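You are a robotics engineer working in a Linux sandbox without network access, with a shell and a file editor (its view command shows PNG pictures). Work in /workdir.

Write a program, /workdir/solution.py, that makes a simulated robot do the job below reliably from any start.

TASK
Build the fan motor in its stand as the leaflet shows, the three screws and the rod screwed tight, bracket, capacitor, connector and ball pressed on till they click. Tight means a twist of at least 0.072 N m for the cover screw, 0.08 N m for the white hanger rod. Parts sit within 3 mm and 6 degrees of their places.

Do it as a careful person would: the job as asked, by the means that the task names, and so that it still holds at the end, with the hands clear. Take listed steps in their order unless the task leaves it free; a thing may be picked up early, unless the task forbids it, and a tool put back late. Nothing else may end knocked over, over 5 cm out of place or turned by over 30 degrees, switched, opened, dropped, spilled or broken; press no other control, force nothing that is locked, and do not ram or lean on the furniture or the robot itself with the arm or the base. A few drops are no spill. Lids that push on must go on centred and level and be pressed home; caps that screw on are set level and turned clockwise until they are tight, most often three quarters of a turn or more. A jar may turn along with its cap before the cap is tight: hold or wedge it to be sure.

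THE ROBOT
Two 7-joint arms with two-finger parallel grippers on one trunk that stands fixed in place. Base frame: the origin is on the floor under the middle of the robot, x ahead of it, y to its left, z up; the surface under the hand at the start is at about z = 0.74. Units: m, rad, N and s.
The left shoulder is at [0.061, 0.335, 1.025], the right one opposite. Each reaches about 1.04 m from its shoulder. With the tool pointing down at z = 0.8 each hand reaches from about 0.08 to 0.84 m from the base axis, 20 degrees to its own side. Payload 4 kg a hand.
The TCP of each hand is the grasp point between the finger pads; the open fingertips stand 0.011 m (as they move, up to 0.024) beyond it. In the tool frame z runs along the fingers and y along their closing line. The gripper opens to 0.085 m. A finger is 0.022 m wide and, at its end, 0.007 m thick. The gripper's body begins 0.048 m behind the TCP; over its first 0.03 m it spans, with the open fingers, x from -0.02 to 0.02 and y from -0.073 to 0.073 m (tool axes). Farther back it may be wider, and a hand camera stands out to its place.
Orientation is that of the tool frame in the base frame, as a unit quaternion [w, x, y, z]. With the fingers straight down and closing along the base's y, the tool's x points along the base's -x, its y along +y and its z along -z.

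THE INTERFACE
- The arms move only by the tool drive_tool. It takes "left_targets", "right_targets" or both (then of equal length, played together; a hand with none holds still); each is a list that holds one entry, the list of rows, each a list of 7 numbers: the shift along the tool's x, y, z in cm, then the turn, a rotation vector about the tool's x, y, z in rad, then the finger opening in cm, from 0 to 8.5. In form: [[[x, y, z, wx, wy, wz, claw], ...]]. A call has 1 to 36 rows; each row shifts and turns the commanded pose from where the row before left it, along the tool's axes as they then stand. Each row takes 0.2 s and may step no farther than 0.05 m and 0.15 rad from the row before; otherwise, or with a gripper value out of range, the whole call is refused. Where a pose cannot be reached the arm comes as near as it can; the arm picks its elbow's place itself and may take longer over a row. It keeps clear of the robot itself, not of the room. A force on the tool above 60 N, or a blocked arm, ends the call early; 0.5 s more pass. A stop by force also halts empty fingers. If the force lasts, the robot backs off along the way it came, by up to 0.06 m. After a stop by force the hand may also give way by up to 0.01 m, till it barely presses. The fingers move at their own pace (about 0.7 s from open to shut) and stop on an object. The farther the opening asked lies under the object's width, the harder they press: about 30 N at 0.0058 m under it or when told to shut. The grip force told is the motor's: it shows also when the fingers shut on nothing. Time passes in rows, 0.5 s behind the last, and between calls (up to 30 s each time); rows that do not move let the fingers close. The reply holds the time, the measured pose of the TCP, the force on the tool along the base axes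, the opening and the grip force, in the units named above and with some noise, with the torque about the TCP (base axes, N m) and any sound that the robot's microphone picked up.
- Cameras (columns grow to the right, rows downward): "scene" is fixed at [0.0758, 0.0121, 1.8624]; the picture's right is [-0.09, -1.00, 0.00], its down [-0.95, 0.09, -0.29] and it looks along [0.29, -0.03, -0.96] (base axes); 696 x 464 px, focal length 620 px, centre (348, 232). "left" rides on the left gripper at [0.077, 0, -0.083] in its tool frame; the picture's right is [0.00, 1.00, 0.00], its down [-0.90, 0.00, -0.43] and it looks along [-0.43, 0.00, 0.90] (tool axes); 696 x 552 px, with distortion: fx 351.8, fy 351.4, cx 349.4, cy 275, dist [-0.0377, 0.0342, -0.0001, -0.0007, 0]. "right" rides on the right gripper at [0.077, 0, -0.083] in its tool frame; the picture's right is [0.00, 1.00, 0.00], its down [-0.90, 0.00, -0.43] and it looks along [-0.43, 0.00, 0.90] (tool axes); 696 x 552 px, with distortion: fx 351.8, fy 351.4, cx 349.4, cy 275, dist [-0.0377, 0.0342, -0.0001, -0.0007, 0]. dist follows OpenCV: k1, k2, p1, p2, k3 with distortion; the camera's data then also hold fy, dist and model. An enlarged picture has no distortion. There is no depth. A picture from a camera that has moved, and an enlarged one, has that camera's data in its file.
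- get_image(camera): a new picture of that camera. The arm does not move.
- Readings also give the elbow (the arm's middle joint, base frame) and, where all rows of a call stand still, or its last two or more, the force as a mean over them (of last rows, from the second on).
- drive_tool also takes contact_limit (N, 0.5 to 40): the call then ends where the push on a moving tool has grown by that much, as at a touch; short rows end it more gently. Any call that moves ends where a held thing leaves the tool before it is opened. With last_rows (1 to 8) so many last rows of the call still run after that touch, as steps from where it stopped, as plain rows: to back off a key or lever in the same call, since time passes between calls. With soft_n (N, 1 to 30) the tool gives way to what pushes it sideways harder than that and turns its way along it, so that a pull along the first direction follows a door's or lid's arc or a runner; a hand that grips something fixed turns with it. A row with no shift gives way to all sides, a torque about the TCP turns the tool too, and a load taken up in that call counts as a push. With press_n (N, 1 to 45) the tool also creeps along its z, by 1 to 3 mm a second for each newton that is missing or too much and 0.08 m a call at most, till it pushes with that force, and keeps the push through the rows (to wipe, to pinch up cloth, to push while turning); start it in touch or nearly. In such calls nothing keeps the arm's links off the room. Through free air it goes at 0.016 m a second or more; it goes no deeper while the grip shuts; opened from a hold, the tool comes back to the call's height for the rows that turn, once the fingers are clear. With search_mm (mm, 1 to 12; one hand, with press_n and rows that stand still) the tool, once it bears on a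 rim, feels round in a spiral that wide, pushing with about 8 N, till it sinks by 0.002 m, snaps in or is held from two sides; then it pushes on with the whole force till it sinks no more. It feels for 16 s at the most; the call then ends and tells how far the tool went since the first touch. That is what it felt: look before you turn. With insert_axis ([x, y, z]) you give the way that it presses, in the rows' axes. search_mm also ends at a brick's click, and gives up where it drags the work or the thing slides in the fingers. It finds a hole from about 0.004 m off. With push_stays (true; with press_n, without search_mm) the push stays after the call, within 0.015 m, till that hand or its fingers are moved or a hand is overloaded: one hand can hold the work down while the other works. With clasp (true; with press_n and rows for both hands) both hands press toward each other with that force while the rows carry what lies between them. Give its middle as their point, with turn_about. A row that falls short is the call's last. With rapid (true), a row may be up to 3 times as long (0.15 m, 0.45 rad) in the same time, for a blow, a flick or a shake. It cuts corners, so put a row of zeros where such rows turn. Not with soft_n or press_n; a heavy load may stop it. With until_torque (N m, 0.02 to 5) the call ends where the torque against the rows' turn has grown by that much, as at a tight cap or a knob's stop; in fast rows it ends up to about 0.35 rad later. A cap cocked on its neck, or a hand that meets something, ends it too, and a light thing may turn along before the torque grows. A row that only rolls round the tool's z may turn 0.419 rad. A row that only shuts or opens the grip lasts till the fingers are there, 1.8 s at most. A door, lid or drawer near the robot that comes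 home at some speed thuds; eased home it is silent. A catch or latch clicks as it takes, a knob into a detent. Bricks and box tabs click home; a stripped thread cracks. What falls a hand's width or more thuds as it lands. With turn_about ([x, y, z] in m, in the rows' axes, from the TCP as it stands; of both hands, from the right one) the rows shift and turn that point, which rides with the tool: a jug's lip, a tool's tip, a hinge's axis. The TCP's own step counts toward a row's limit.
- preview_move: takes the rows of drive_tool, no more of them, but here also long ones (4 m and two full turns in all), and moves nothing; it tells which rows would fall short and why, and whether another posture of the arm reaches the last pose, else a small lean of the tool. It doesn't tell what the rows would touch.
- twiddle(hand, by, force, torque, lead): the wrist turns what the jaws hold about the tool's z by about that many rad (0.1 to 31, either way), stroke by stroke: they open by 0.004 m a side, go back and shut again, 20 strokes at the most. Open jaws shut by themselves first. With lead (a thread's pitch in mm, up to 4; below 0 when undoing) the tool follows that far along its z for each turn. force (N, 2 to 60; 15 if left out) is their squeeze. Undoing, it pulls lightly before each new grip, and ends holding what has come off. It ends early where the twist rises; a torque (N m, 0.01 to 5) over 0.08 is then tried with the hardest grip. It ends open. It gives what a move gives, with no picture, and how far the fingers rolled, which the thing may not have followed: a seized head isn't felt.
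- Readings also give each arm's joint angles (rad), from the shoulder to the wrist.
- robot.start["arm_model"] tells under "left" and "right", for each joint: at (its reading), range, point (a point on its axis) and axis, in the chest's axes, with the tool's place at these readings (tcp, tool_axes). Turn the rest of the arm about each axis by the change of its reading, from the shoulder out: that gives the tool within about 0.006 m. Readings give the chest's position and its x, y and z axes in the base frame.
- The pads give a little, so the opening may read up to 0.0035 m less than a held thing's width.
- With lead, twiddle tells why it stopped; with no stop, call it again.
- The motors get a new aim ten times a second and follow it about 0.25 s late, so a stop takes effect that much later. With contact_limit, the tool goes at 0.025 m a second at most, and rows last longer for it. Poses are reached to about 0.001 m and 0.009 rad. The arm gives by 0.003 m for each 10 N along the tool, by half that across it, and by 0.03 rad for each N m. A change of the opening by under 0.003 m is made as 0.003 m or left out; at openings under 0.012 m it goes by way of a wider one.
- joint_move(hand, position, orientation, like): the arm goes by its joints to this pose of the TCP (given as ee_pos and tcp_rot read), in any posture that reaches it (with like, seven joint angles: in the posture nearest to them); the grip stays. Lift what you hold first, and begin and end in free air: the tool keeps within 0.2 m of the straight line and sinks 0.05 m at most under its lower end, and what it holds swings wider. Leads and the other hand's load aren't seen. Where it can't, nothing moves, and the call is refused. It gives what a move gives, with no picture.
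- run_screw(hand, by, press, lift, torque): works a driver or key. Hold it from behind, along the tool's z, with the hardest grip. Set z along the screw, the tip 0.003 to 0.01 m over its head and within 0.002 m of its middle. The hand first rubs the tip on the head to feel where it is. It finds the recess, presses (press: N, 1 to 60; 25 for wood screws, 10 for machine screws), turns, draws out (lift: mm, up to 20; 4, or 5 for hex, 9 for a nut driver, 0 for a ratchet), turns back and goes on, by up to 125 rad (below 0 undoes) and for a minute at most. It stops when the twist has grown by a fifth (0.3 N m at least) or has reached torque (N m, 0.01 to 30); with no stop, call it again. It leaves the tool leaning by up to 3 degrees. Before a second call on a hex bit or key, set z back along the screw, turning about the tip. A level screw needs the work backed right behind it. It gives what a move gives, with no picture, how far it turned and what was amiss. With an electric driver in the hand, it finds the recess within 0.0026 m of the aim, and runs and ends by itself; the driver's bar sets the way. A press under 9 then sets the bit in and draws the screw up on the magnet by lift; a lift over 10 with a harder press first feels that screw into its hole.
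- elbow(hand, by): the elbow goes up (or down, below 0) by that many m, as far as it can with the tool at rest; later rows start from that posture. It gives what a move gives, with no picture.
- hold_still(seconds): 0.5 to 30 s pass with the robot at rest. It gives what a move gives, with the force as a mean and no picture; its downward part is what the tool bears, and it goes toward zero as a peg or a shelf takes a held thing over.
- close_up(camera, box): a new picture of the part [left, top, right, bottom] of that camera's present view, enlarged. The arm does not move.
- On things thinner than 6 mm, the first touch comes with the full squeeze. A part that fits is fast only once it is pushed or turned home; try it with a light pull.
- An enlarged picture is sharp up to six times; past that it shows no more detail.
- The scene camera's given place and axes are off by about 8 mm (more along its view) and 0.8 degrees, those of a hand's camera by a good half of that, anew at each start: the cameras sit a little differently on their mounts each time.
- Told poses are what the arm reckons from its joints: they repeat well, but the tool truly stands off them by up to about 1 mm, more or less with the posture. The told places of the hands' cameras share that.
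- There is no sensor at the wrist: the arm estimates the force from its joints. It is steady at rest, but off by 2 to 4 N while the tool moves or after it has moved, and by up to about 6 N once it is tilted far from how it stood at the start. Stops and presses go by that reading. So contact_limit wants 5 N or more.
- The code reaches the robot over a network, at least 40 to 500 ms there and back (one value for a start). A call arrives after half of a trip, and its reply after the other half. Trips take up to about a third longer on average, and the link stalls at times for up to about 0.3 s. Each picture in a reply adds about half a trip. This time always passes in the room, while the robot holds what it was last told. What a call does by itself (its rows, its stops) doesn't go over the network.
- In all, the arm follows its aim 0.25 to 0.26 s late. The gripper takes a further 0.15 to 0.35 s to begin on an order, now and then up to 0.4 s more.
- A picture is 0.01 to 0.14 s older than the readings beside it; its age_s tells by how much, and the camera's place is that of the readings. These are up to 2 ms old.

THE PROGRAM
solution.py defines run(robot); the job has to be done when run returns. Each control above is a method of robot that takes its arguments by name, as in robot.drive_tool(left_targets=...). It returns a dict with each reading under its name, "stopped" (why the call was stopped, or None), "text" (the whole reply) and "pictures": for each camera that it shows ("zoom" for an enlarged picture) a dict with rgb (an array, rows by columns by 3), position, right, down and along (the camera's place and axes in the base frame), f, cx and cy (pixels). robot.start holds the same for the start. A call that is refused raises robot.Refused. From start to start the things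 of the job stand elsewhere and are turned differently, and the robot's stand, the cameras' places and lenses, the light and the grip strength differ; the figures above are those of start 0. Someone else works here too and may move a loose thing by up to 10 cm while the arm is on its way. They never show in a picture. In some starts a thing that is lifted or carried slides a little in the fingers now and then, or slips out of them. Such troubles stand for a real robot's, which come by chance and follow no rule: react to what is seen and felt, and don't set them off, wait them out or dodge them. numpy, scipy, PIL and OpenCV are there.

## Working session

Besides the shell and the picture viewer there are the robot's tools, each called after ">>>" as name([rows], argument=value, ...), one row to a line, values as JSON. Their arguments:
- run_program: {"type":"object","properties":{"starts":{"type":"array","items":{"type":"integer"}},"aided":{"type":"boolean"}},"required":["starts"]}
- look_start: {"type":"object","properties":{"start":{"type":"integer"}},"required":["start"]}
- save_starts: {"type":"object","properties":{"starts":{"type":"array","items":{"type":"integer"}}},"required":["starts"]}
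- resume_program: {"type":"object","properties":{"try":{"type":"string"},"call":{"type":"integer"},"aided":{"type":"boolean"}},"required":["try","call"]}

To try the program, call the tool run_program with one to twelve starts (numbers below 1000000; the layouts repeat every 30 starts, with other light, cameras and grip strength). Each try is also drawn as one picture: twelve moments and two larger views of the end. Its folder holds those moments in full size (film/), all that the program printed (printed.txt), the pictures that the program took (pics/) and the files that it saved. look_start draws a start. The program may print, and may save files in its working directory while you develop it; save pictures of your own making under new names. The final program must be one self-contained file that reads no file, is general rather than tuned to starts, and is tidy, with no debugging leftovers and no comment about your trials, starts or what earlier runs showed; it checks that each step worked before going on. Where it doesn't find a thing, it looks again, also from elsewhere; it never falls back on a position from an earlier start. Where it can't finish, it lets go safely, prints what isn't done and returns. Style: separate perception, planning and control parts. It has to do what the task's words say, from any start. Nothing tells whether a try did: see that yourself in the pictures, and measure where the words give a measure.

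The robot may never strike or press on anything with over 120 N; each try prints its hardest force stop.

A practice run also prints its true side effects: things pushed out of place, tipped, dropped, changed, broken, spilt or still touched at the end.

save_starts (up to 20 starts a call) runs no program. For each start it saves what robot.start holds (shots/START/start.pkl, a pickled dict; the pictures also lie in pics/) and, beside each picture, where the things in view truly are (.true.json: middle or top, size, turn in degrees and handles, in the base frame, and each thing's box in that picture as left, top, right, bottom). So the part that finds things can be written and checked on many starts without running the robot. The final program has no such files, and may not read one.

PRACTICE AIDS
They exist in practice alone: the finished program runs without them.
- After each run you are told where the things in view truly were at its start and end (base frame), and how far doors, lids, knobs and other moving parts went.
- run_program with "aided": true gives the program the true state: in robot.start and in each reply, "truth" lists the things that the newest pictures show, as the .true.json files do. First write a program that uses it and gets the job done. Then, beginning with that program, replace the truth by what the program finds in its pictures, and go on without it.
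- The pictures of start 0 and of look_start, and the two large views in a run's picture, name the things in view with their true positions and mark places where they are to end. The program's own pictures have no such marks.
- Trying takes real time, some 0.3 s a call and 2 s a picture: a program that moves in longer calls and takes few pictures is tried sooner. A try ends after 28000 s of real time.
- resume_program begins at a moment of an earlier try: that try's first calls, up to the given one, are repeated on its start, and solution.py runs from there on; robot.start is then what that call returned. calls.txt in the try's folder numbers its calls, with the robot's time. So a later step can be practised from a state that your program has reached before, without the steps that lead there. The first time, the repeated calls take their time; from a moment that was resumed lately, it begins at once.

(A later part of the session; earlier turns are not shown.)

```bash
cd /workdir; tail -25 /tmp/free.log | cut -c1-90 | awk 'NR%3==0'; W=230 dev/lg 030_start0 0 2000 "sank|hover|picked|examined|remeasured|grasp|wound|nipped|likeness" | cut -c1-250
```

```text
20:56 Mem: 3984 1084 2490 13 641 2900 0.53 1.27 1.17 2/147 26895
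21:02 Mem: 3984 1092 2662 13 463 2892 0.01 0.43 0.81 2/147 26915
21:08 Mem: 3984 1118 2809 13 290 2866 0.05 0.16 0.55 2/145 26934
21:14 Mem: 3984 925 3023 13 270 3059 0.00 0.04 0.36 2/143 26964
21:20 Mem: 3984 923 3051 13 243 3060 0.02 0.03 0.24 3/141 26983
21:26 Mem: 3984 539 3440 13 239 3445 0.03 0.05 0.18 1/133 27022
21:32 Mem: 3984 357 3543 13 319 3627 0.01 0.02 0.12 2/127 27157
 10 38 !! elbow ['elbow']
 21 62 sank left left 11.00 at (377.4 5.6 775.5)
 23 66 calibrated left (-0.4 1.2 6.5) (-1.9 -5.2 1.9) motor (467.2 6.3 781.0) yaw 0.3 bias (0.0 0.0 0.0) miss 0.28 n 3 white [104.8 100. 87.2]
 34 96 !! elbow ['elbow']
 41 109 sank right left 19.20 at (378.5 6.1 775.3)
 43 113 calibrated right (-2.9 -1.0 1.6) (6.4 3.5 -4.7) motor (467.2 6.3 781.0) yaw 0.3 bias (-1.3 0.7 0.2) miss 0.39 n 3 white [108. 100. 86.1]
 63 147 recognised 18 of 18 screwdriver 0.49 393,-259; upper cover 0.88 507,216; stator 0.72 633,404; bell 0.85 560,-178; rotor ring 0.98 402,381; rod 0.66 576,-283; screw strip 0.53 336,-182; bracket 0.74 462,-168; ball 0.80 594,
 63 147 ===== lower bearing cpu 29 20:54
 69 174 examined left bearing q 0.92 (337.3 162.6 753.5) yaw 0 moved (-0.3 0.6 0.0) truth d(-0.7 -0.4 0.5) t0 y-90.0
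 69 174 grasp work left in footing (0.0 0 25.4) lean 0 tilt 0 roll 1 open 49.00
 73 180 hover (-0.1 0 0.0) edge 0.95
 74 184 sank left left 0.00 at (337.4 162.1 773.9)
 76 188 picked opening 34.40 in hand (-0.2 0.0 25.9) grip 29.70
 87 212 regard bearing shift (-0.7 0.6 0) turn 0 edges [0.95, 0.83] spot (-0.8 0.7 -0.4) (0.5 -0.2 0.2) q 0.92 eye -160 truth d(-0.5 -0.9 -0.4) t0 y-9.0
 87 212 remeasured lower cover (0 -0.2 0.0) yaw 0.3 edges [0.09]
 90 218 sank left left 12.70 at (467.3 7.6 788.1)
 90 218 over seat 4.70
 98 231 inspect lower bearing miss (-0.4 0.6 0.0) [0.96, 0.93] free (-0.1 0.0 0.4) tilt 1.3 [0.96, 0.95] truth d(-1.2 -1.2 0.0) t0 y-7.0
 98 231 ===== rotor ring cpu 31 20:55
 104 241 examined left rotor ring q 0.92 (402.9 381.9 755.0) yaw -0.1 moved (0.5 -0.1 0.0) truth d(-0.1 -1.1 0.0) t0 y-90.0
 104 241 grasp work left in footing (0 -56.5 25.5) lean 0 tilt 0 roll 1 open 25.00
 108 249 hover (-1.2 0.7 0) edge 0.90
 109 252 sank left left 0.00 at (403.1 325.7 773.4)
 111 256 picked opening 12.00 in hand (-0.3 -56.5 25.8) grip 29.50
 122 279 regard rotor ring shift (-0.1 1.2 0.0) turn 0 edges [0.61, 0.46] spot (-0.3 0.8 0.3) (0 -0.6 0) q 0.70 eye -170 truth d(-0.5 -1.3 0.6) t1 y-30.0
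 122 279 remeasured lower cover (0 -0.2 0.0) yaw 0.3 edges [0.83]
 125 285 sank left left 13.30 at (516.2 -21.5 805.1)
 125 285 over seat 5.10
 133 299 inspect rotor ring miss (-0.3 0.0 0) [0.92, 0.87] free (0.0 0 0.1) tilt 0.4 [0.92, 0.86] truth d(-1.1 -1.0 0.0) t0 y-30.0
 133 299 ===== stator cpu 32 20:55
 139 310 examined left stator q 0.70 (633.4 403.3 792.0) yaw 0.0 moved (0.0 -1.0 0) truth d(-0.6 -1.7 0.0) t0 y64.0
 139 310 grasp work left in footing (0 0.0 86.1) lean 0 tilt 0 roll 8 open 28.80
 143 316 hover (0.2 0.3 0.0) edge 0.78
 144 321 sank left left 0.00 at (633.7 403.0 825.5)
 146 325 picked opening 14.40 in hand (-0.3 0.0 86.0) grip 30.00
 157 347 regard stator shift (-0.3 0.2 0) turn 0 edges [0.67, 0.65] spot (-0.1 0.4 -0.3) (0.5 -0.3 0.0) q 0.72 eye -165 truth d(-0.8 -0.9 -0.6) t0 y105.0
 157 347 remeasured lower bearing (0.0 0.0 0.0) yaw 0.3 edges [0.0]
 160 354 sank left left 7.50 at (467.5 6.8 845.5)
 160 354 over seat -0.50
 168 368 inspect stator miss (0.3 -0.1 0) [0.94, 0.87] free (0.1 0.4 0.0) tilt 0.5 [0.9, 0.86] truth d(-0.9 -1.4 0.0) t0 y105.0
 168 368 ===== spacer cpu 34 20:56
 174 378 examined left spacer q 0.84 (337.5 297.2 753.0) yaw 0 moved (0.6 0.4 0) truth d(-0.5 -0.8 0) t0 y-90.0
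 174 378 grasp work left in footing (0.0 0 25.7) lean 0 tilt 0 roll 7 open 35.50
 178 384 hover (-0.1 0.1 0) edge 0.82
 179 387 sank left left 0.00 at (337.3 296.7 773.5)
 181 391 picked opening 21.60 in hand (0.0 0 25.8) grip 29.40
 192 414 regard spacer shift (-0.8 0.4 0) turn 0.0 edges [0.76, 0.5] spot (-0.5 0.4 -0.4) (0 0.0 0.2) q 0.74 eye -180 truth d(-1.2 -1.5 -0.2) t0 y-30.0
 192 414 remeasured stator (0 0 0.0) yaw 0.3 edges [0.68]
 195 423 sank left left 7.90 at (467.3 7.1 818.7)
 195 423 over seat -0.10
 204 438 inspect spacer miss (0.5 -0.1 0) [0.82, 0.8] free (-1.2 0.9 -0.2) tilt 7.4 [0.9, 0.71] truth d(-0.5 -1.5 0.0) t0 y-30.0
 204 438 ===== upper bearing cpu 35 20:57
 211 448 examined left bearing q 0.91 (337.5 232.2 753.5) yaw 0.0 moved (0.3 0.4 0.0) truth d(-0.5 -0.8 0.5) t0 y-90.0
 211 448 grasp work left in footing (0 0.0 25.4) lean 0 tilt 0 roll 4 open 49.00
 215 454 hover (-0.2 0.1 0.0) edge 0.93
 216 457 sank left left 0.00 at (337.4 232.1 773.4)
 218 462 picked opening 34.40 in hand (-0.1 0.0 25.7) grip 29.70
 229 484 regard bearing shift (-1.0 0.5 0) turn 0 edges [0.94, 0.33] spot (-0.7 0.4 -0.7) (0.4 -0.2 0) q 0.92 eye -155 truth d(-1.3 -1.2 0.3) t0 y-30.0
 229 484 remeasured stator (0.1 0.1 0.0) yaw 0.3 edges [0.67]
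 232 493 sank left left 7.90 at (467.5 7.4 828.6)
 232 493 over seat -0.10
 240 506 inspect upper bearing miss (0.1 -0.4 0) [0.86, 0.92] free (0.3 0.6 -0.8) tilt 2.8 [0.91, 0.79] truth d(-0.8 -1.7 0.5) t0 y-30.0
 240 506 ===== upper cover cpu 36 20:57
 246 515 examined left upper cover q 0.87 (507.4 216.9 766.4) tilt 0.1 yaw 0.3 moved (0.0 0.5 0.1) truth d(-9.6 -1.1 0.4) t0 y-90.0
 246 515 grasp work left in footing (0 0.0 47.1) lean 0 tilt 0 roll -0 open 59.00
 250 522 hover (-0.2 0.1 0.0) edge 0.02
 250 522 PRINT upper cover: the upper cover has moved
 262 540 recognised 1 of 1 upper cover 0.87 499,268;
 262 540 PRINT upper cover: the upper cover was not where it had been seen
 268 548 examined left upper cover q 0.88 (500.1 268.1 766.4) tilt 0.1 yaw -0.7 moved (0.5 -0.4 0.0) truth d(-9.9 -0.9 0.4) t0 y-91.0
 268 548 grasp work left in footing (0.0 0 47.1) lean 0 tilt 0 roll 82 open 59.00
 271 557 !! elbow ['elbow']
 273 559 hover (0.1 0.2 0.1) edge 0.93
 274 563 sank left left 0.00 at (500.1 268.2 794.8)
 276 567 picked opening 45.60 in hand (-0.1 0.0 47.0) grip 29.30
 287 588 regard upper cover shift (0.0 0.1 0) turn 0 edges [0.87, 0.56] spot (0.4 0.5 -1.3) (0.2 0.2 0.3) q 0.86 eye 175 truth d(-10.2 -0.9 -0.1) t0 y-90.0
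 287 588 remeasured lower cover (0.2 0.4 0) yaw 0.3 edges [0.87]
 290 598 sank left left 8.30 at (467.7 6.2 828.3)
 290 598 over seat 0.30
 299 613 inspect upper cover miss (0.2 -0.2 0.0) [0.91, 0.9] free (0.0 0.0 0.0) tilt 0.3 [0.92, 0.89] truth d(-10.4 -0.8 0.3) t0 y-90.0
 299 613 ===== screw 1 cpu 39 20:58
 307 629 examined right screw q 0.63 (336.3 -183.8 758.0) yaw 0.0 moved (-0.4 -0.5 0) truth d(-1.7 -0.8 0) t0 y-90.0
 307 629 grasp work right in footing (0.0 0.0 36.5) lean 0 tilt 0 roll 2 open 22.80
 311 635 hover (0.2 0.4 0) edge 0.62
 312 639 sank right left 0.00 at (336.4 -183.4 784.2)
 314 643 picked opening 8.80 in hand (-0.5 0.0 36.4) grip 30.30
 325 671 regard screw shift (0.5 0.0 0.0) turn 0 edges [0.67, 0.65] spot (0.7 0.1 0.2) (0.5 0.2 0) q 0.65 eye 176 truth d(-1.2 -0.7 -0.5) t1 y-130.0
 325 671 remeasured upper cover (0.1 0 0) yaw 0.3 edges [0.47]
 328 677 sank right left 11.80 at (545.0 6.6 816.5)
 328 677 over seat 3.80
 335 691 sank right left 9.70 at (545.8 6.2 823.8)
 336 692 gauged 3.70
 342 704 sank right left 0.00 at (546.5 12.7 817.9)
 344 711 !! elbow ['elbow']
 346 721 !! elbow ['elbow']
 348 732 !! elbow ['elbow']
 350 741 !! elbow ['elbow']
 352 752 !! elbow ['elbow']
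 354 762 !! elbow ['elbow']
 356 773 !! elbow ['elbow']
 358 783 !! elbow ['elbow']
 360 794 !! elbow ['elbow']
 362 804 !! elbow ['elbow']
 364 815 !! elbow ['elbow']
 366 825 !! elbow ['elbow']
 368 835 !! elbow ['elbow']
 369 836 wound 6.07 first 90 last -90 
 377 851 sank right left 0.00 at (549.9 8.2 815.5)
 380 857 nipped True 
 384 862 likeness 0.99
 390 875 sank right left 5.30 at (545.5 5.9 819.4)
 391 876 gauged -0.70
 391 876 ===== screw 2 cpu 40 21:05
 398 887 examined right screw q 0.61 (398.7 -124.4 751.3) tilt 81.0 yaw -138.5 moved (-0.3 0.6 0) truth d(-1.3 -0.4 0.3) t81 y101.0
 398 887 grasp pass right in footing (-13.0 0.0 24.6) lean 0 tilt 0 roll 10 open 19.00
 402 892 hover (0.2 -0.1 0) edge 0.31
 403 896 sank right left 0.00 at (409.1 -116.0 771.7)
 405 900 picked opening 4.00 in hand (-3.7 0.0 22.9) grip 25.50
 413 922 !! elbow ['elbow']
 416 925 spotted (-0.9 0.0 0.2) [ 0.3 1.5 -1.5] [0.82, 0.66] truth d(-1.9 -0.3 -1.0) t48 y-127.0
 425 944 passed; in hand (0.8 0.0 35.4) opening 8.80
 429 954 !! elbow ['elbow']
 436 969 regard screw shift (-1.2 -0.3 0) turn 0 edges [0.59, 0.37] spot (-0.7 -0.3 -0.6) (-0.2 2.6 0) q 0.55 eye 178 truth d(-0.5 -1.8 -0.5) t3 y-7.0
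 436 969 remeasured upper cover (0.2 -0.1 0) yaw -0.6 edges [0.44]
 439 976 sank left left 13.20 at (429.4 74.2 816.9)
 439 976 over seat 5.20
 446 989 sank left left 10.00 at (429.3 74.2 824.1)
 447 990 gauged 4.00
 452 999 sank left left 0.00 at (423.8 71.2 818.4)
 454 1007 !! elbow ['elbow']
 456 1016 !! elbow ['elbow']
 458 1026 !! elbow ['elbow']
 460 1036 !! elbow ['elbow']
 462 1045 !! elbow ['elbow']
 464 1056 !! elbow ['elbow']
 466 1066 !! elbow ['elbow']
 468 1076 !! elbow ['elbow']
 470 1086 !! elbow ['elbow']
 472 1096 !! elbow ['elbow']
 474 1105 !! elbow ['elbow']
 476 1115 !! elbow ['elbow']
 478 1126 !! elbow ['elbow']
 479 1127 wound 6.45 first 389 last 209 
 485 1138 sank left left 0.00 at (424.8 76.5 815.8)
 488 1145 nipped True 
 491 1148 likeness 0.98
 497 1161 sank left left 5.50 at (429.7 73.8 819.6)
 498 1162 gauged -0.50
 498 1162 ===== screw 3 cpu 44 21:12
 501 1170 !! elbow ['elbow']
 507 1179 examined right screw q 0.60 (321.8 -247.1 751.3) tilt 81.0 yaw -139.4 moved (0.3 -1.7 0) truth d(-2.2 -1.1 0.3) t81 y-18.0
 507 1179 grasp shift right in footing (4.5 0.0 26.2) lean 10 tilt 10 roll 20 open 22.80
 511 1186 hover (0.2 -0.6 0.0) edge 0.38
 512 1189 sank right left 0.00 at (318.1 -250.2 773.9)
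 514 1193 picked opening 8.80 in hand (18.6 0 21.5) grip 29.60
 519 1205 sank right left 11.60 at (474.1 -325.7 773.7)
 521 1208 laid down (477.4 -329.0 750.9) tilt 80.8 yaw 135.3
 527 1217 examined right screw q 0.62 (477.6 -329.4 751.3) tilt 81.0 yaw 134.9 moved (0.2 -0.5 0.4) truth d(-2.4 -0.4 0.3) t81 y-105.0
 527 1217 grasp pass right in footing (-13.0 0 24.6) lean 0 tilt 0 roll -44 open 19.00
 531 1224 hover (-0.3 0.1 0.0) edge 0.48
 532 1228 sank right left 0.00 at (486.9 -338.3 771.5)
 534 1232 picked opening 4.00 in hand (-3.3 0 22.9) grip 25.60
 543 1249 spotted (-0.6 -2.2 -0.9) [ 0.9 1. -0.9] [0.67, 0.75] truth d(-1.8 -1.5 -1.0) t45 y-114.0
 552 1268 passed; in hand (0.3 0.0 36.7) opening 8.80
 555 1276 !! elbow ['elbow']
 564 1295 regard screw shift (0.9 0.5 -2.2) turn 0.0 edges [0.51, 0.34] spot (0.5 0.4 -1.9) (0.4 2.7 0.0) q 0.53 eye -173 truth d(0.0 -0.9 0.9) t2 y-58.0
 564 1295 remeasured upper cover (-1.4 0.3 0.0) yaw 0.3 edges [0.24]
 567 1301 sank left left 13.20 at (426.8 -61.6 816.0)
 567 1301 over seat 5.20
 574 1313 sank left left 10.00 at (427.9 -61.8 824.1)
 575 1314 gauged 4.00
 580 1324 sank left left 0.00 at (433.7 -65.0 817.8)
 582 1332 !! elbow ['elbow']
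 584 1343 !! elbow ['elbow']
 586 1354 !! elbow ['elbow']
 588 1364 !! elbow ['elbow']
 590 1374 !! elbow ['elbow']
 592 1384 !! elbow ['elbow']
 594 1394 !! elbow ['elbow']
 596 1405 !! elbow ['elbow']
 598 1414 !! elbow ['elbow']
 600 1424 !! elbow ['elbow']
 602 1435 !! elbow ['elbow']
 604 1446 !! elbow ['elbow']
 606 1456 !! elbow ['elbow']
 608 1466 !! elbow ['elbow']
 609 1467 wound 6.44 first -30 last -208 
 616 1480 sank left left 0.00 at (428.4 -66.5 815.9)
 619 1487 nipped True 
 623 1492 likeness 0.99
 628 1505 !! elbow ['elbow']
 631 1512 sank left left 5.20 at (427.6 -62.1 819.3)
 632 1513 gauged -0.80
 632 1513 ===== collar cpu 47 21:18
 640 1527 examined right collar q 0.82 (337.4 -338.3 757.0) yaw 0.0 moved (0 -0.3 0) truth d(-1.6 -0.3 0) t0 y119.0
 640 1527 grasp work right in footing (0.0 0.0 28.9) lean 0 tilt 0 roll 2 open 35.50
 644 1533 hover (-0.1 0.2 0.0) edge 0.77
 645 1537 sank right left 0.00 at (337.4 -338.5 776.6)
 647 1541 picked opening 21.10 in hand (-0.1 0.0 28.9) grip 29.90
 658 1564 regard collar shift (-0.1 -0.1 0.0) turn 0.0 edges [0.71, 0.59] spot (0.1 0 -0.2) (-0.3 0.9 0.0) q 0.66 eye -179 truth d(-0.7 -0.4 0.3) t0 y59.0
 658 1564 remeasured stator (0.7 -0.3 0) yaw 0.3 edges [0.59]
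 661 1573 sank right left 7.60 at (467.8 6.5 842.5)
 661 1573 over seat -0.40
 669 1586 inspect collar miss (-0.2 -0.4 0.0) [0.72, 0.74] free (-0.4 0.2 -0.7) tilt 1.9 [0.69, 0.73] truth d(-1.3 -1.1 0.0) t0 y59.0
 669 1586 ===== bracket cpu 48 21:19
 676 1596 examined right bracket q 0.70 (462.2 -168.7 755.0) yaw -0.1 moved (-0.2 -0.6 0.0) truth d(-0.8 -0.7 0.0) t0 y-90.0
 676 1596 grasp work right in footing (0.0 0.0 30.9) lean 0 tilt 0 roll -112 open 35.60
 681 1606 hover (-0.1 0.3 0) edge 0.89
 682 1609 sank right left 0.00 at (462.1 -168.7 778.8)
 684 1613 picked opening 20.80 in hand (0.1 0.0 31.0) grip 30.30
 695 1635 regard bracket shift (-0.1 -0.1 0) turn 1.1 edges [0.86, 0.63] spot (-0.2 0 0.2) (-0.7 1.1 -0.1) q 0.76 eye -160 truth d(-0.6 -0.6 -0.3) t0 y-90.0
 695 1635 remeasured stator (0.0 0.0 0.0) yaw 0.3 edges [0.0]
 698 1643 sank right left 9.40 at (467.3 5.4 864.4)
 698 1643 over seat 1.40
 700 1647 pushed 20 0.00 0.00 (468.0 6.6 861.8)
 701 1649 !! drive_tool ['heard: snap']
 702 1650 pushed 30 0.00 0.00 (467.6 6.7 858.7)
 704 1655 MISSED aim right (467.6 6.7 888.7) (-0.7 -1.2 -7.8) [ 0.7 0.7 0.1 1.5 -0.1 1. -2.2]
 712 1668 inspect bracket miss (0.1 0.0 0) [0.85, 0.72] free (-0.2 0.1 -0.5) tilt 1.1 [0.85, 0.72] truth d(-1.1 -0.7 0.0) t0 y-90.0
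 712 1668 ===== capacitor cpu 50 21:20
 718 1677 examined right capacitor q 0.67 (461.8 -248.4 761.0) yaw -0.8 moved (-2.0 3.7 -0.8) truth d(-1.2 -0.4 0.0) t0 y-90.0
 718 1677 grasp work right in footing (0.0 0.0 33.0) lean 0 tilt 0 roll 78 open 48.00
 722 1685 hover (0.1 -0.5 0) edge 0.95
 723 1688 sank right left 0.00 at (461.7 -248.1 781.2)
 725 1692 picked opening 33.90 in hand (-0.2 0.0 33.3) grip 30.00
 735 1716 regard capacitor shift (-0.1 -0.8 0.0) turn 0 edges [0.75, 0.67] spot (-0.4 -0.9 -0.3) (-0.8 0.9 -0.3) q 0.76 eye 174 truth d(-0.4 -1.1 0.5) t0 y90.0
 735 1716 remeasured bracket (0.1 0.6 0.0) yaw -0.1 edges [0.49]
 738 1722 sank right left 9.60 at (467.9 33.0 869.9)
 738 1722 over seat 1.60
 739 1725 !! drive_tool ['heard: snap']
 740 1726 pushed 20 0.00 0.00 (468.0 32.9 868.5)
 742 1730 MISSED aim right (468.0 32.9 898.5) (-0.8 -0.7 -6.9) [ 0.8 0.7 0.1 1.4 -0.1 1.1 -2.3]
 750 1743 inspect capacitor miss (0.1 -0.7 0.0) [0.91, 0.76] free (0.5 0.2 0.6) tilt 1.3 [0.92, 0.73] truth d(-0.8 -0.8 0.0) t0 y90.0
 750 1743 ===== connector cpu 51 21:21
 756 1753 examined right connector q 0.87 (512.6 -264.7 757.0) yaw 65.4 moved (0 -0.4 0) truth d(-1.4 -0.7 0) t0 y-25.0
 756 1753 grasp work right in footing (0.0 0.0 32.0) lean 0 tilt 0 roll 147 open 42.00
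 760 1764 !! elbow ['elbow']
 762 1766 hover (0.4 -0.1 0.0) edge 0.85
 763 1770 sank right left 0.00 at (513.3 -264.3 780.1)
 765 1774 picked opening 28.00 in hand (0.5 0.0 32.1) grip 30.00
 778 1803 regard connector shift (-0.9 0 0) turn 0.0 edges [0.77, 0.32] spot (-0.2 -0.2 -0.9) (-0.4 0.5 -0.4) q 0.71 eye -170 truth d(-0.9 0.7 -0.1) t0 y90.0
 778 1803 remeasured bracket (0.1 0.1 0) yaw -0.3 edges [0.71]
 781 1809 sank right left 9.80 at (468.2 -19.8 868.9)
 781 1809 over seat 1.80
 782 1812 !! drive_tool ['heard: snap']
 783 1813 pushed 20 0.00 0.00 (468.3 -19.2 867.4)
 785 1817 MISSED aim right (468.3 -19.2 897.4) (-0.6 -0.4 -5.0) [ 1. 0.7 0.6 1.5 -0.4 1.1 -1.9]
 793 1830 inspect connector miss (-0.1 -1.0 0.0) [0.91, 0.76] free (0.3 0.5 0.4) tilt 1.5 [0.92, 0.77] truth d(-1.2 -0.9 0.0) t0 y90.0
 793 1830 ===== rod cpu 52 21:23
 799 1840 examined right rod q 0.66 (576.9 -283.7 807.0) tilt 0.1 yaw 0.1 moved (0.2 -0.3 0) truth d(-1.1 -0.7 0) t0 y-90.0
 799 1840 grasp work right in footing (0.0 0.0 95.9) lean 0 tilt 0 roll -5 open 35.80
 803 1845 hover (-0.2 -0.1 0.0) edge 0.71
 804 1850 sank right left 0.00 at (576.7 -283.8 844.7)
 806 1854 picked opening 22.10 in hand (0.1 0.0 96.6) grip 29.80
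 817 1875 regard rod shift (-0.3 -0.2 0) turn 0.0 edges [0.51, 0.51] spot (-0.1 -0.3 0.2) (0.3 0.1 0.0) q 0.53 eye 170 truth d(-0.1 0 0.1) t0 y-150.0
 817 1875 remeasured stator (0.5 0.3 0) yaw 0.3 edges [0.0]
 820 1882 sank right left 16.40 at (468.3 6.6 952.0)
 820 1882 over seat 8.40
 827 1895 sank right left 14.30 at (469.0 7.0 997.1)
 828 1896 gauged 8.30
 837 1921 sank left left 0.00 at (468.9 6.7 954.8)
 844 2003 !! twiddle ['fingers rolled: 6.004', 'strokes: 3']
 844 2003 twiddled False (6.0, 0.15, 0.0015) (468.7 6.7 946.7) bearing 158 32.80 
 845 2028 !! twiddle ['the twist at the wrist rose to the torque asked for', 'fingers rolled: 1.658', 'strokes: 3', 'stopped: the twist at the wrist rose to the torque asked for']
 845 2028 twiddled True (6.0, 0.15, 0.0015) (468.9 7.0 946.3) bearing -68 32.80 
 856 2051 sank right left 5.00 at (469.5 7.0 987.8)
 857 2053 gauged -1.00
 863 2062 inspect rod miss (-0.1 -0.4 0) [0.75, 0.64] free (-0.2 -0.2 -0.9) [0.76, 0.68] truth d(-0.7 -0.7 1.0) t0 y-148.0
 863 2062 ===== bell cpu 54 21:29
 869 2072 examined right bell q 0.66 (562.3 -178.8 783.0) yaw 0.1 moved (2.2 0.1 8.0) truth d(-0.7 -0.8 0) t0 y-90.0
 869 2072 grasp work right in footing (0 0.0 81.2) lean 0 tilt 0 roll -2 open 46.00
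 873 2078 hover (-0.1 0.0 0) edge 0.72
 874 2082 sank right left 0.00 at (562.5 -178.9 829.3)
 876 2086 picked opening 30.70 in hand (-0.3 0.0 81.6) grip 29.80
 887 2107 regard bell shift (0.1 0.2 0.0) turn 0 edges [0.54, 0.59] spot (0.3 0 0.0) (-0.2 -0.3 0.0) q 0.57 eye 155 truth d(-0.7 0.0 0.3) t0 y-149.0
 887 2107 remeasured rod (0.0 0.0 0.0) yaw 0.3 edges [0.0]
 891 2121 sank right left 18.20 at (468.8 6.3 915.8)
 891 2121 over seat 10.20
 899 2135 inspect bell miss (0.1 0.5 0) [0.56, 0.57] free (-0.9 -1.2 -0.9) tilt 0.9 [0.58, 0.6] truth d(-0.5 -0.2 0) t0 y-149.0
 899 2135 ===== ball cpu 55 21:30
 906 2147 examined right ball q 0.82 (594.7 -419.6 759.0) yaw 0.0 moved (0.2 -0.1 0) truth d(-1.3 -0.6 0) t0 y-119.0
 906 2147 grasp work right in footing (0 0.0 29.3) lean 0 tilt 0 roll -5 open 60.80
 910 2152 hover (-0.4 -0.1 0.0) edge 0.86
 911 2156 sank right left 0.00 at (594.3 -419.3 777.4)
 913 2160 picked opening 45.60 in hand (0.1 0.0 29.7) grip 29.50
 924 2183 regard ball shift (-0.4 -0.2 0) turn 0 edges [0.7, 0.57] spot (-0.3 -0.4 0) (0.3 -0.4 0) q 0.73 eye 165 truth d(-0.5 0.3 -0.3) t1 y-159.0
 924 2183 remeasured rod (-0.3 0.7 0.0) yaw 0.3 edges [0.63]
 927 2190 sank right left 8.90 at (468.6 6.7 977.6)
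 927 2190 over seat 0.90
 928 2192 !! drive_tool ['heard: snap']
 929 2193 pushed 20 0.00 0.00 (468.2 6.8 976.0)
 931 2198 MISSED aim right (468.2 6.8 1006.0) (0.0 -0.2 -6.0) [ 0.9 0.6 0.3 1.3 -0.2 1.3 -1.5]
 938 2208 inspect ball miss (0.2 -0.5 0) [0.86, 0.69] free (-0.3 -0.4 -0.8) tilt 0.8 [0.86, 0.74] truth d(-0.8 -0.5 0) t0 y-159.0
 940 2214 end cpu 56
```

View /workdir/runs/030_start0/film.png

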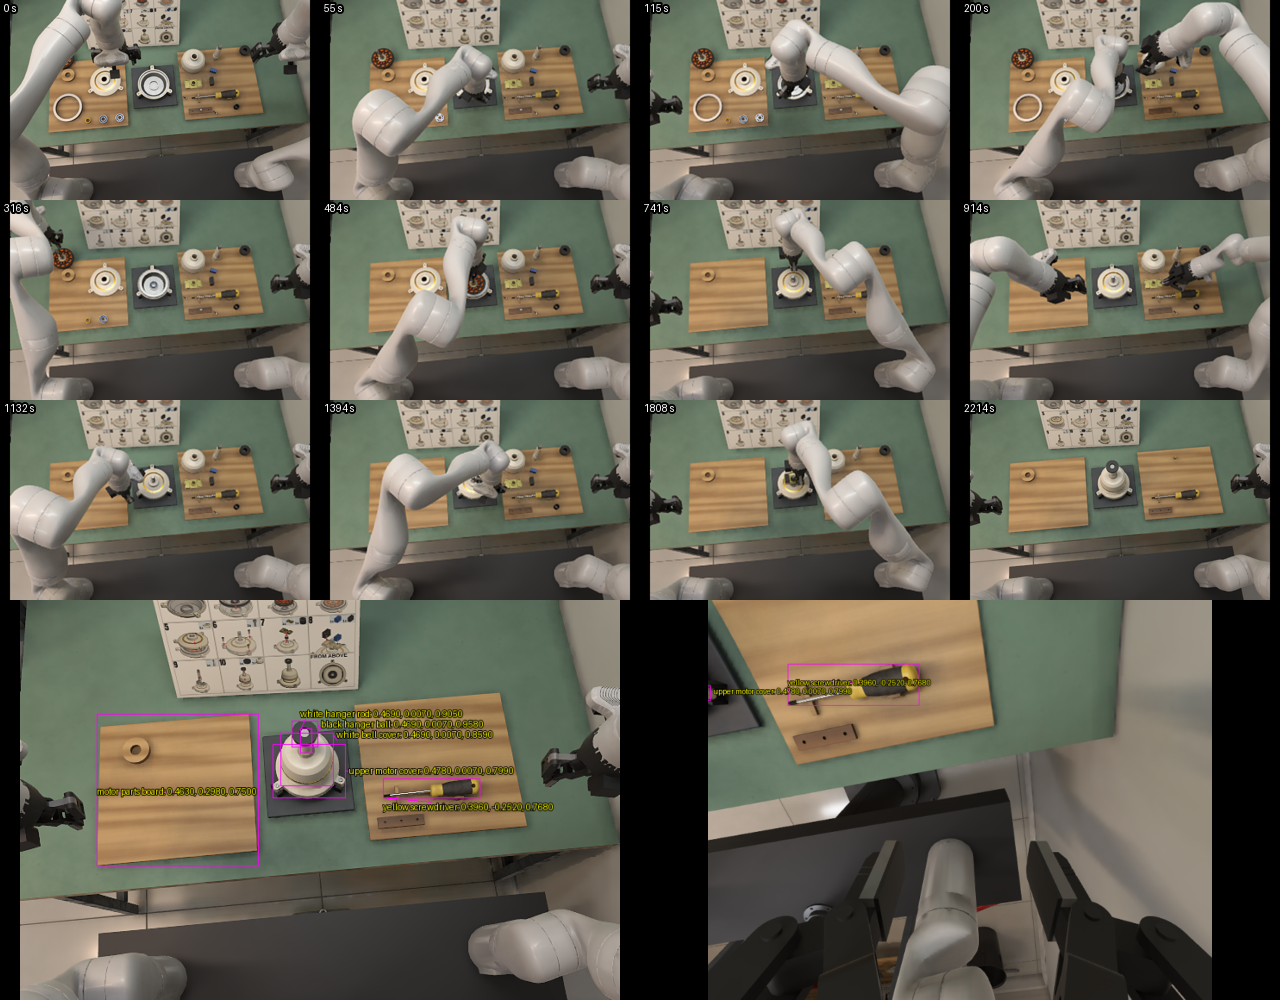

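```bash
cd /workdir && grep -h "pushed" runs/030_*/log.txt | cut -c1-150; echo; W=200 dev/lg 030_start7 0 2000 "elbow|remeasured|hover|nipped|likeness|inspect|sank" | awk '$1>130 && $1<175 || $1>480' | cut -c1-200 | head -90
```

```text
 700  1647   pushed 20 0.00 0.00 (468.0 6.6 861.8) F [ 0.1 -0.5  8.7] False
 702  1650   pushed 30 0.00 0.00 (467.6 6.7 858.7) F [-0.5 -1.9 14.5] True
 740  1726   pushed 20 0.00 0.00 (468.0 32.9 868.5) F [-2.1 -0.7  9.5] True
 783  1813   pushed 20 0.00 0.00 (468.3 -19.2 867.4) F [-1.8  0.6  8.3] True
 929  2193   pushed 20 0.00 0.00 (468.2 6.8 976.0) F [0.1 0.8 9.6] True
 294   595   pushed 10 1.00 0.00 (567.8 106.0 837.7) F [-2.1  1.4  4.8] False
 829  1872   pushed 20 0.00 0.00 (569.6 106.0 863.6) F [-2.   0.6 10.4] False
 831  1876   pushed 30 0.00 0.00 (569.2 106.0 859.3) F [-2.2  0.7 13.8] True
 786  1529   pushed 20 0.00 0.00 (469.1 154.8 863.6) F [-0.3  0.4  6.5] False
 788  1532   pushed 30 0.00 0.00 (469.0 155.1 859.5) F [-1.6  0.6 12.3] True

 132 247 inspect rotor ring miss (-0.5 -0.9 0.0) [0.93, 0.84] free (0.0 0 0.3) tilt 0.2 [0.93, 0.83] truth d(0.4 -1.0 0.6) t0 y-90.0
 132 247 ===== stator cpu 34 20:55
 138 255 examined left stator q 0.41 (633.6 554.9 795.0) tilt 28.3 yaw 0.2 moved (-3.3 7.5 -0.6) truth d(-3.4 2.9 -1.0) t29 y162.0
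 138 255 grasp work left in footing (-4.9 -4.9 84.9) lean 20 tilt 8 roll 22 open 28.80
 143 261 hover (0.5 -0.7 0.0) edge 0.35
 145 265 sank left left 42.00 at (641.6 562.0 869.2)
 146 266 PRINT stator: the fingers met something at the stator
 152 272 examined left stator q 0.42 (636.1 546.7 792.5) tilt 29.8 yaw 0.2 moved (2.5 -8.2 -2.6) truth d(-0.9 -5.3 -3.5) t29 y162.0
 152 272 grasp work left in footing (-6.9 0.0 84.9) lean 20 tilt 10 roll -19 open 28.80
 157 278 hover (-0.5 0.8 0.0) edge 0.34
 159 283 sank left left 0.00 at (646.8 547.5 824.5)
 161 287 picked opening 14.50 in hand (-23.2 0.0 82.6) grip 40.50
 172 306 regard stator shift (5.8 0.9 -3.2) turn 0.0 edges [0.6, 0.39] spot (5.6 0.8 -3.3) (-0.1 0.3 0) q 0.53 eye -150 truth d(2.7 1.7 0.9) t6 y-151.0
 172 306 remeasured lower bearing (0.0 0.0 0.0) yaw 0.6 edges [0.0]
 482 958 !! elbow ['elbow']
 483 958 wound 6.20 first 390 last 210 
 489 968 sank left left 0.00 at (426.1 225.6 816.7)
 492 973 nipped True 
 495 976 likeness 0.99
 501 987 sank left left 5.10 at (429.3 223.7 819.8)
 502 987 gauged -0.90
 502 987 ===== screw 3 cpu 46 21:10
 510 999 examined right screw q 0.69 (337.3 -111.4 751.9) tilt 81.0 yaw 57.5 moved (-1.3 0.9 0) truth d(0.3 -0.4 0.9) t81 y178.0
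 510 999 grasp pass right in footing (-13.0 0.0 24.6) lean 0 tilt 0 roll 20 open 19.00
 514 1004 hover (-0.5 0.6 0) edge 0.45
 515 1007 sank right left 0.00 at (330.6 -122.4 772.2)
 517 1010 picked opening 4.00 in hand (2.5 0.0 22.9) grip 35.20
 519 1015 !! drive_tool ['stopped in row 11 (right hand): the arm was blocked (upper arm on something outside); the commanded pose is now the measured one']
 519 1015 PRINT screw 3: the right hand was stopped: stopped in row 11 (right hand): the arm was blocked (upper arm on something outside); the commanded pose is now the measured one
 524 1025 sank right left 11.10 at (470.2 -128.0 772.3)
 526 1028 laid down (478.3 -118.6 751.0) tilt 81.0 yaw 47.2
 532 1034 examined right screw q 0.65 (477.8 -118.9 751.9) tilt 81.0 yaw 44.5 moved (-0.5 -0.3 0.9) truth d(0.8 -0.9 0.9) t81 y165.0
 532 1034 grasp pass right in footing (-13.0 0.0 24.6) lean 0 tilt 0 roll 18 open 19.00
 536 1038 hover (0.6 0.1 0.0) edge 0.49
 537 1041 sank right left 0.00 at (468.5 -127.8 772.2)
 539 1044 picked opening 4.00 in hand (2.3 0.0 22.9) grip 35.40
 541 1049 !! drive_tool ['stopped in row 13 (right hand): the arm was blocked (upper arm on something outside); the commanded pose is now the measured one']
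 541 1049 PRINT screw 3: the right hand was stopped: stopped in row 13 (right hand): the arm was blocked (upper arm on something outside); the commanded pose is now the measured one
 546 1059 sank right left 11.10 at (470.1 -127.9 772.3)
 548 1062 laid down (478.2 -118.9 751.0) tilt 81.1 yaw 46.5
 554 1068 examined right screw q 0.66 (478.8 -117.8 751.9) tilt 81.0 yaw 47.8 moved (0.5 1.1 0.9) truth d(0.8 -0.8 0.9) t81 y165.0
 554 1068 grasp pass right in footing (-13.0 0.0 24.6) lean 0 tilt 0 roll 20 open 13.00
 558 1073 hover (0.6 0.1 0.0) edge 0.49
 559 1076 sank right left 0.00 at (469.7 -126.9 772.2)
 561 1079 picked opening 4.00 in hand (2.4 0.0 22.9) grip 35.10
 563 1083 !! drive_tool ['stopped in row 12 (right hand): the arm was blocked (upper arm on something outside); the commanded pose is now the measured one']
 563 1083 PRINT screw 3: the right hand was stopped: stopped in row 12 (right hand): the arm was blocked (upper arm on something outside); the commanded pose is now the measured one
 565 1088 MISSED aim right (470.5 -127.8 836.0) (-0.4 -6.8 -3.6) [ 0.3 0.6 -0.3 1.8 0.2 0.8 0.2]
 569 1094 sank right left 11.20 at (470.2 -128.1 772.4)
 571 1097 laid down (478.3 -118.9 751.1) tilt 81.0 yaw 48.4
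 577 1103 examined right screw q 0.67 (477.8 -118.3 751.9) tilt 81.0 yaw 49.4 moved (-0.5 0.6 0.8) truth d(0.8 -0.3 0.9) t81 y167.0
 577 1103 grasp pass right in footing (-13.0 0.0 24.6) lean 0 tilt 0 roll 19 open 19.00
 581 1108 hover (0.8 0.1 0.0) edge 0.45
 582 1110 sank right left 0.00 at (468.6 -127.4 772.1)
 584 1114 picked opening 4.00 in hand (2.6 0.0 22.9) grip 35.50
 586 1118 !! drive_tool ['stopped in row 12 (right hand): the arm was blocked (upper arm on something outside); the commanded pose is now the measured one']
 586 1118 PRINT screw 3: the right hand was stopped: stopped in row 12 (right hand): the arm was blocked (upper arm on something outside); the commanded pose is now the measured one
 591 1128 sank right left 11.00 at (469.5 -127.4 772.2)
 593 1131 laid down (478.2 -118.5 750.9) tilt 81.0 yaw 48.8
 599 1137 examined right screw q 0.66 (477.6 -118.5 751.9) tilt 81.0 yaw 45.8 moved (-0.7 0.1 1.0) truth d(0.6 -0.5 0.9) t81 y165.0
 599 1137 grasp pass left in footing (-13.0 0.0 24.6) lean 0 tilt 0 roll -86 open 19.00
 607 1151 examined left screw q 0.44 (477.9 -119.0 751.9) tilt 81.0 yaw 48.1 moved (0.3 -0.5 0.0) truth d(0.9 -1.0 0.9) t81 y165.0
 607 1151 grasp pass left in footing (-13.0 0.0 24.6) lean 0 tilt 0 roll 96 open 19.00
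 611 1158 hover (-0.1 0.8 0.0) edge 0.45
 612 1161 sank left left 0.00 at (470.2 -128.8 772.5)
 614 1164 picked opening 3.50 in hand (2.4 0.0 22.9) grip 36.00
 618 1174 !! elbow ['elbow']
 624 1182 spotted (-0.5 0.5 -0.6) [-1.9 -1.8 -0.9] [0.59, 0.61] truth d(-0.7 0.2 -1.1) t44 y67.0
 632 1197 !! elbow ['elbow']
 634 1202 passed; in hand (-0.1 0.0 36.4) opening 8.80
 638 1210 !! elbow ['elbow']
 641 1217 !! elbow ['elbow']
 646 1225 regard screw shift (0.6 -0.3 -1.5) turn 0.0 edges [0.65, 0.5] spot (0.7 -0.3 -1.4) (0.2 -1.1 0.0) q 0.58 eye 176 truth d(1.1 0 0.5) t2 y-56.0
 646 1225 remeasured upper cover (0.0 0.6 0) yaw 0.3 edges [0.48]
 649 1230 sank right left 13.20 at (429.6 89.7 817.0)
 649 1230 over seat 5.20
 656 1242 sank right left 9.70 at (430.1 89.1 824.4)
 657 1242 gauged 3.70
 662 1253 !! elbow ['elbow']
 664 1256 sank right left 0.00 at (435.9 85.5 818.7)
 666 1263 !! elbow ['elbow']
 668 1273 !! elbow ['elbow']
 670 1282 !! elbow ['elbow']
 672 1292 !! elbow ['elbow']
 674 1301 !! elbow ['elbow']
 676 1311 !! elbow ['elbow']
 678 1321 !! elbow ['elbow']
 680 1330 !! elbow ['elbow']
 682 1339 !! elbow ['elbow']
 684 1349 !! elbow ['elbow']
```

```bash
cd /workdir && W=200 dev/lg 030_start2 0 2000 "elbow|remeasured|hover|nipped|likeness|inspect|sank|wound|gauged|over seat" | cut -c1-200 | head -130
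```

```text
 10 37 !! elbow ['elbow']
 21 60 sank left left 26.60 at (478.0 105.3 775.7)
 23 64 calibrated left (0.3 -1.3 -0.9) (2.2 -0.6 -13.6) motor (567.5 106.3 781.2) yaw 0.7 bias (0.0 0.0 0.0) miss 0.27 n 3 white [105.1 100. 90.7]
 40 106 sank right left 14.50 at (477.4 107.5 775.2)
 42 110 calibrated right (0.5 0.1 4.2) (-3.8 5.6 2.7) motor (567.5 106.3 781.2) yaw 0.7 bias (0.3 -0.6 0.5) miss 0.43 n 3 white [102.5 100. 92.3]
 64 146 recognised 18 of 18 screwdriver 0.50 493,-159; upper cover 0.87 607,316; stator 0.68 733,474; bell 0.85 661,-78; rotor ring 0.98 502,482; rod 0.66 677,-183; screw strip 0.61 437,-82; bracket 0
 64 146 ===== lower bearing cpu 32 20:54
 70 177 examined left bearing q 0.85 (437.5 262.4 753.7) yaw 0.0 moved (-0.5 0.3 0) truth d(-0.5 -0.6 0.7) t0 y-90.0
 70 177 grasp work left in footing (0 0.0 25.4) lean 0 tilt 0 roll -5 open 49.00
 74 183 hover (0 -0.3 0.0) edge 0.94
 75 186 sank left left 0.00 at (436.9 262.0 773.0)
 77 190 !! drive_tool ['stopped in row 5 (left hand): the held thing left the tool; the commanded pose is now the measured one']
 77 190 PRINT lower bearing: the left hand was stopped: stopped in row 5 (left hand): the held thing left the tool; the commanded pose is now the measured one
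 85 202 recognised 1 of 1 bearing 0.95 437,261;
 91 208 examined left bearing q 0.78 (437.2 261.8 753.7) yaw 0.0 moved (0.0 0.3 0.0) truth d(-0.8 -0.2 0.7) t0 y-93.0
 91 208 grasp work left in footing (0.0 0 25.4) lean 0 tilt 0 roll -35 open 49.00
 95 215 hover (0.1 -0.3 0.0) edge 0.98
 96 218 sank left left 0.00 at (436.6 261.7 773.0)
 98 222 picked opening 34.70 in hand (0.1 0 25.3) grip 38.10
 109 246 regard bearing shift (-0.9 0.3 0) turn 0 edges [0.96, 0.41] spot (-0.4 1.6 -0.1) (0.5 0.5 0.0) q 0.65 eye -166 truth d(-0.8 -1.2 -0.1) t0 y8.0
 109 246 remeasured lower cover (0.0 -0.2 0.0) yaw 0.7 edges [0.11]
 112 252 sank left left 13.20 at (568.0 107.2 788.2)
 112 252 over seat 5.20
 120 264 inspect lower bearing miss (0.3 0.4 0.0) [0.92, 0.78] free (0.0 0.3 0.6) tilt 1.8 [0.94, 0.75] truth d(-0.2 -0.5 0.2) t0 y7.0
 120 264 ===== rotor ring cpu 35 20:55
 126 274 examined left rotor ring q 0.89 (503.0 482.1 755.2) yaw 0.0 moved (0.0 -0.8 0) truth d(0 -0.9 0.2) t0 y-90.0
 126 274 grasp work left in footing (-19.3 53.1 25.5) lean 0 tilt 0 roll -6 open 25.00
 130 281 hover (0.2 0.6 0.0) edge 0.85
 131 284 sank left left 0.00 at (483.7 535.4 773.1)
 133 288 picked opening 12.00 in hand (-0.1 56.5 25.1) grip 37.50
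 144 311 regard rotor ring shift (0.6 -1.2 0.0) turn 0.0 edges [0.7, 0.45] spot (0.7 -0.7 1.0) (0.2 0.0 0) q 0.67 eye -151 truth d(0.3 0.5 1.1) t0 y-69.0
 144 311 remeasured lower cover (0.6 0.6 0) yaw 0.6 edges [0.88]
 147 317 sank left left 13.80 at (531.4 148.5 805.1)
 147 317 over seat 5.80
 155 330 inspect rotor ring miss (-0.6 -0.9 0) [0.94, 0.86] free (0.1 -0.2 0) tilt 1.1 [0.92, 0.86] truth d(-0.5 -1.2 0.2) t0 y-69.0
 155 330 ===== stator cpu 36 20:56
 163 343 examined left stator q 0.43 (732.9 474.3 797.0) tilt 29.2 yaw -0.7 moved (-0.2 -0.6 0.2) truth d(-0.1 -0.7 1.0) t29 y114.0
 163 343 grasp work left in footing (-10.0 0.0 83.4) lean 30 tilt 3 roll -12 open 28.80
 167 351 hover (-0.2 -0.5 0) edge 0.88
 168 356 sank left left 0.00 at (739.1 472.1 828.5)
 170 360 picked opening 14.30 in hand (-32.7 0.0 76.7) grip 38.00
 173 367 !! elbow ['elbow']
 180 381 regard stator shift (1.1 0.3 2.5) turn 1.1 edges [0.75, 0.5] spot (0.9 0.3 2.6) (-0.5 1.2 -0.3) q 0.63 eye -120 truth d(0.1 -0.3 0.4) t4 y164.0
 180 381 remeasured lower bearing (0.0 0.0 0.0) yaw 0.7 edges [0.0]
 183 388 sank left left 7.50 at (559.2 99.5 844.3)
 183 388 over seat -0.50
 191 402 inspect stator miss (-0.8 -0.5 0) [0.95, 0.57] free (-0.3 -0.4 1.1) tilt 0.8 [0.82, 0.8] truth d(-1.0 -1.0 0.2) t0 y164.0
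 191 402 ===== spacer cpu 38 20:56
 197 412 examined left spacer q 0.62 (396.1 470.9 748.8) tilt 32.9 yaw -10.7 moved (-0.9 1.2 0.7) truth d(-0.9 -0.1 -1.2) t32 y-136.0
 197 412 grasp work left in footing (5.9 3.4 26.2) lean 20 tilt 14 roll -11 open 35.50
 201 418 hover (0.1 -0.7 0.0) edge 0.82
 202 422 sank left left 0.00 at (390.9 470.8 770.5)
 204 426 picked opening 21.30 in hand (1.9 0.0 27.1) grip 37.90
 206 430 !! drive_tool ['heard: thud', 'stopped in row 5 (left hand): the held thing left the tool; the commanded pose is now the measured one']
 206 430 PRINT spacer: the left hand was stopped: stopped in row 5 (left hand): the held thing left the tool; the commanded pose is now the measured one
 214 442 recognised 1 of 1 spacer 0.92 436,404;
 220 449 examined left spacer q 0.80 (437.3 404.7 753.2) yaw 0.0 moved (0.4 -0.1 0) truth d(-0.7 -0.3 0.2) t0 y-95.0
 220 449 grasp work left in footing (0.0 0.0 25.7) lean 0 tilt 0 roll 4 open 35.50
 224 455 hover (0.4 0 0.0) edge 0.79
 225 459 sank left left 0.00 at (437.7 404.4 774.2)
 227 462 picked opening 20.40 in hand (-0.4 0.0 26.1) grip 38.00
 238 485 regard spacer shift (0.6 0.3 0) turn 0 edges [0.73, 0.46] spot (0.8 0.4 -0.6) (-0.2 0.3 0.0) q 0.66 eye -166 truth d(0 -0.6 0.4) t0 y-53.0
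 238 485 remeasured stator (0.1 0.1 0) yaw 0.7 edges [0.65]
 241 494 sank left left 7.80 at (567.2 106.1 819.1)
 241 494 over seat -0.20
 250 508 inspect spacer miss (-0.2 -0.7 0) [0.8, 0.73] free (-0.5 -0.4 -0.5) tilt 3.3 [0.71, 0.77] truth d(0 -0.5 0.2) t0 y-53.0
 250 508 ===== upper bearing cpu 40 20:57
 257 518 examined left bearing q 0.86 (437.6 332.2 753.7) yaw 0.0 moved (0.4 0.3 0) truth d(-0.4 -0.8 0.7) t0 y-90.0
 257 518 grasp work left in footing (0.0 0.0 25.4) lean 0 tilt 0 roll -0 open 49.00
 261 523 hover (0.1 0 0.0) edge 0.93
 262 527 sank left left 0.00 at (437.7 332.5 773.1)
 264 531 picked opening 34.70 in hand (-0.2 0.0 25.4) grip 37.20
 275 554 regard bearing shift (0.1 0.0 0) turn 0 edges [0.96, 0.55] spot (0.2 0 -0.7) (-0.2 -0.5 0.2) q 0.78 eye -170 truth d(0.1 -1.0 0.4) t0 y-30.0
 275 554 remeasured stator (-0.1 0 0) yaw 0.7 edges [0.63]
 278 562 sank left left 8.00 at (567.1 106.3 828.6)
 278 562 over seat 00
 292 589 sank left left 5.50 at (567.6 106.1 837.7)
 294 595 pushed 10 1.00 0.00 (567.8 106.0 837.7)
 297 599 sank left left 5.70 at (567.3 106.2 837.9)
 298 600 gauged -0.30
 298 600 inspect upper bearing miss (-0.3 0.1 0.0) [0.93, 0.35] free (-1.1 1.5 0.4) tilt 10.2 [0.93, 0.58] truth d(-1.2 -0.8 0.7) t0 y-30.0
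 298 600 ===== upper cover cpu 41 20:58
 304 609 examined left upper cover q 0.85 (607.4 316.5 766.5) tilt 0.1 yaw 0.5 moved (-0.1 0.1 0) truth d(-9.6 -1.5 0.5) t0 y-90.0
 304 609 grasp work left in footing (0 0.0 47.1) lean 0 tilt 0 roll 2 open 59.00
 308 616 hover (0.2 0.7 0.1) edge 0.92
 309 619 sank left left 0.00 at (607.6 316.4 795.3)
 311 623 picked opening 45.90 in hand (-0.4 0.0 47.3) grip 37.70
 322 644 regard upper cover shift (0.3 0.2 0) turn 0.1 edges [0.78, 0.43] spot (1.2 0.8 -1.3) (0.2 0.1 0.9) q 0.76 eye -111 truth d(-10.0 -0.9 -0.2) t0 y-90.0
 322 644 remeasured lower cover (-0.6 -0.5 0.0) yaw 0.6 edges [0.71]
 325 653 sank left left 8.30 at (567.2 106.3 828.8)
 325 653 over seat 0.30
 333 666 inspect upper cover miss (0 -0.8 0.0) [0.9, 0.8] free (0.3 0.1 1.1) tilt 0.1 [0.91, 0.7] truth d(-9.4 -0.6 0.5) t0 y-89.0
 333 666 ===== screw 1 cpu 42 20:59
 341 682 examined right screw q 0.55 (550.6 -142.7 751.5) tilt 81.0 yaw -97.7 moved (-1.2 -0.3 0.0) truth d(-0.4 -0.7 -0.5) t81 y83.0
 341 682 grasp pass right in footing (-13.0 0.0 24.6) lean 0 tilt 0 roll 60 open 19.00
 344 690 !! elbow ['elbow']
 346 691 hover (0.6 0.4 0) edge 0.30
 347 695 sank right left 0.00 at (552.7 -129.2 771.8)
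 349 698 !! drive_tool ['stopped in row 4 (right hand): the held thing left the tool; the commanded pose is now the measured one']
 349 698 PRINT screw 1: the right hand was stopped: stopped in row 4 (right hand): the held thing left the tool; the commanded pose is now the measured one
 357 712 recognised 1 of 1 screw 0.61 540,-206;
 363 720 examined right screw q 0.64 (421.1 -225.9 751.5) tilt 81.0 yaw 91.9 moved (1.5 -0.4 0.0) truth d(0.1 0.1 0.5) t81 y-147.0
 363 720 grasp shift right in footing (8.0 0.0 24.7) lean 0 tilt 0 roll 75 open 22.80
 368 729 hover (-0.4 -0.7 0.0) edge 0.46
 369 733 sank right left 0.00 at (421.1 -217.7 771.9)
 371 737 picked opening 9.20 in hand (-18.1 0.0 23.0) grip 37.60
 376 747 sank right left 11.00 at (583.5 -148.6 771.9)
 378 750 laid down (577.6 -154.4 750.5) tilt 81.0 yaw 45.1
 384 758 examined right screw q 0.69 (576.4 -154.7 751.5) tilt 81.0 yaw 42.9 moved (-1.2 -0.3 1.0) truth d(0.4 -0.7 0.5) t81 y162.0
 384 758 grasp pass right in footing (-13.0 0.0 24.6) lean 0 tilt 0 roll 25 open 19.00
 388 765 hover (0.1 0.3 0.0) edge 0.47
 389 768 sank right left 0.00 at (567.1 -163.5 771.9)
 391 772 picked opening 3.90 in hand (2.3 0.0 22.9) grip 33.70
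 394 780 !! elbow ['elbow']
 400 790 spotted (-1.5 0.4 0.3) [-1.9 0.2 -0.2] [0.81, 0.56] truth d(-0.4 -0.1 -0.3) t47 y-98.0
 409 810 passed; in hand (0.3 0.0 36.3) opening 8.70
 415 824 MISSED aim right (551.2 78.5 1080.1) (-15.0 -28.6 -0.9) [ 0.5 0.5 -0.5 1.2 0.5 1.1 2.2]
 416 826 MISSED aim right (551.2 78.5 1080.1) (-14.5 -29.0 -0.1) [ 0.5 0.5 -0.5 1.2 0.5 1.1 2.2]
 419 834 regard screw shift (-0.4 0.3 0) turn 0.0 edges [0.64] spot (-1.3 0.2 1.2) (-1.0 0.9 0.0) q 0.66 eye None truth d(-0.8 -0.6 0.0) t1 y-84.0
 419 834 remeasured upper cover (-0.6 0.1 0.0) yaw 0.9 edges [0.46]
 422 840 sank left left 11.70 at (645.5 107.1 816.5)
 422 840 over seat 3.70
 429 853 sank left left 10.10 at (644.8 106.7 824.4)
 430 854 gauged 4.10
 435 863 sank left left 0.00 at (644.9 113.2 818.4)
 437 870 !! elbow ['elbow']
 439 881 !! elbow ['elbow']
 441 891 !! elbow ['elbow']
 443 902 !! elbow ['elbow']
 447 928 !! elbow ['elbow']
```

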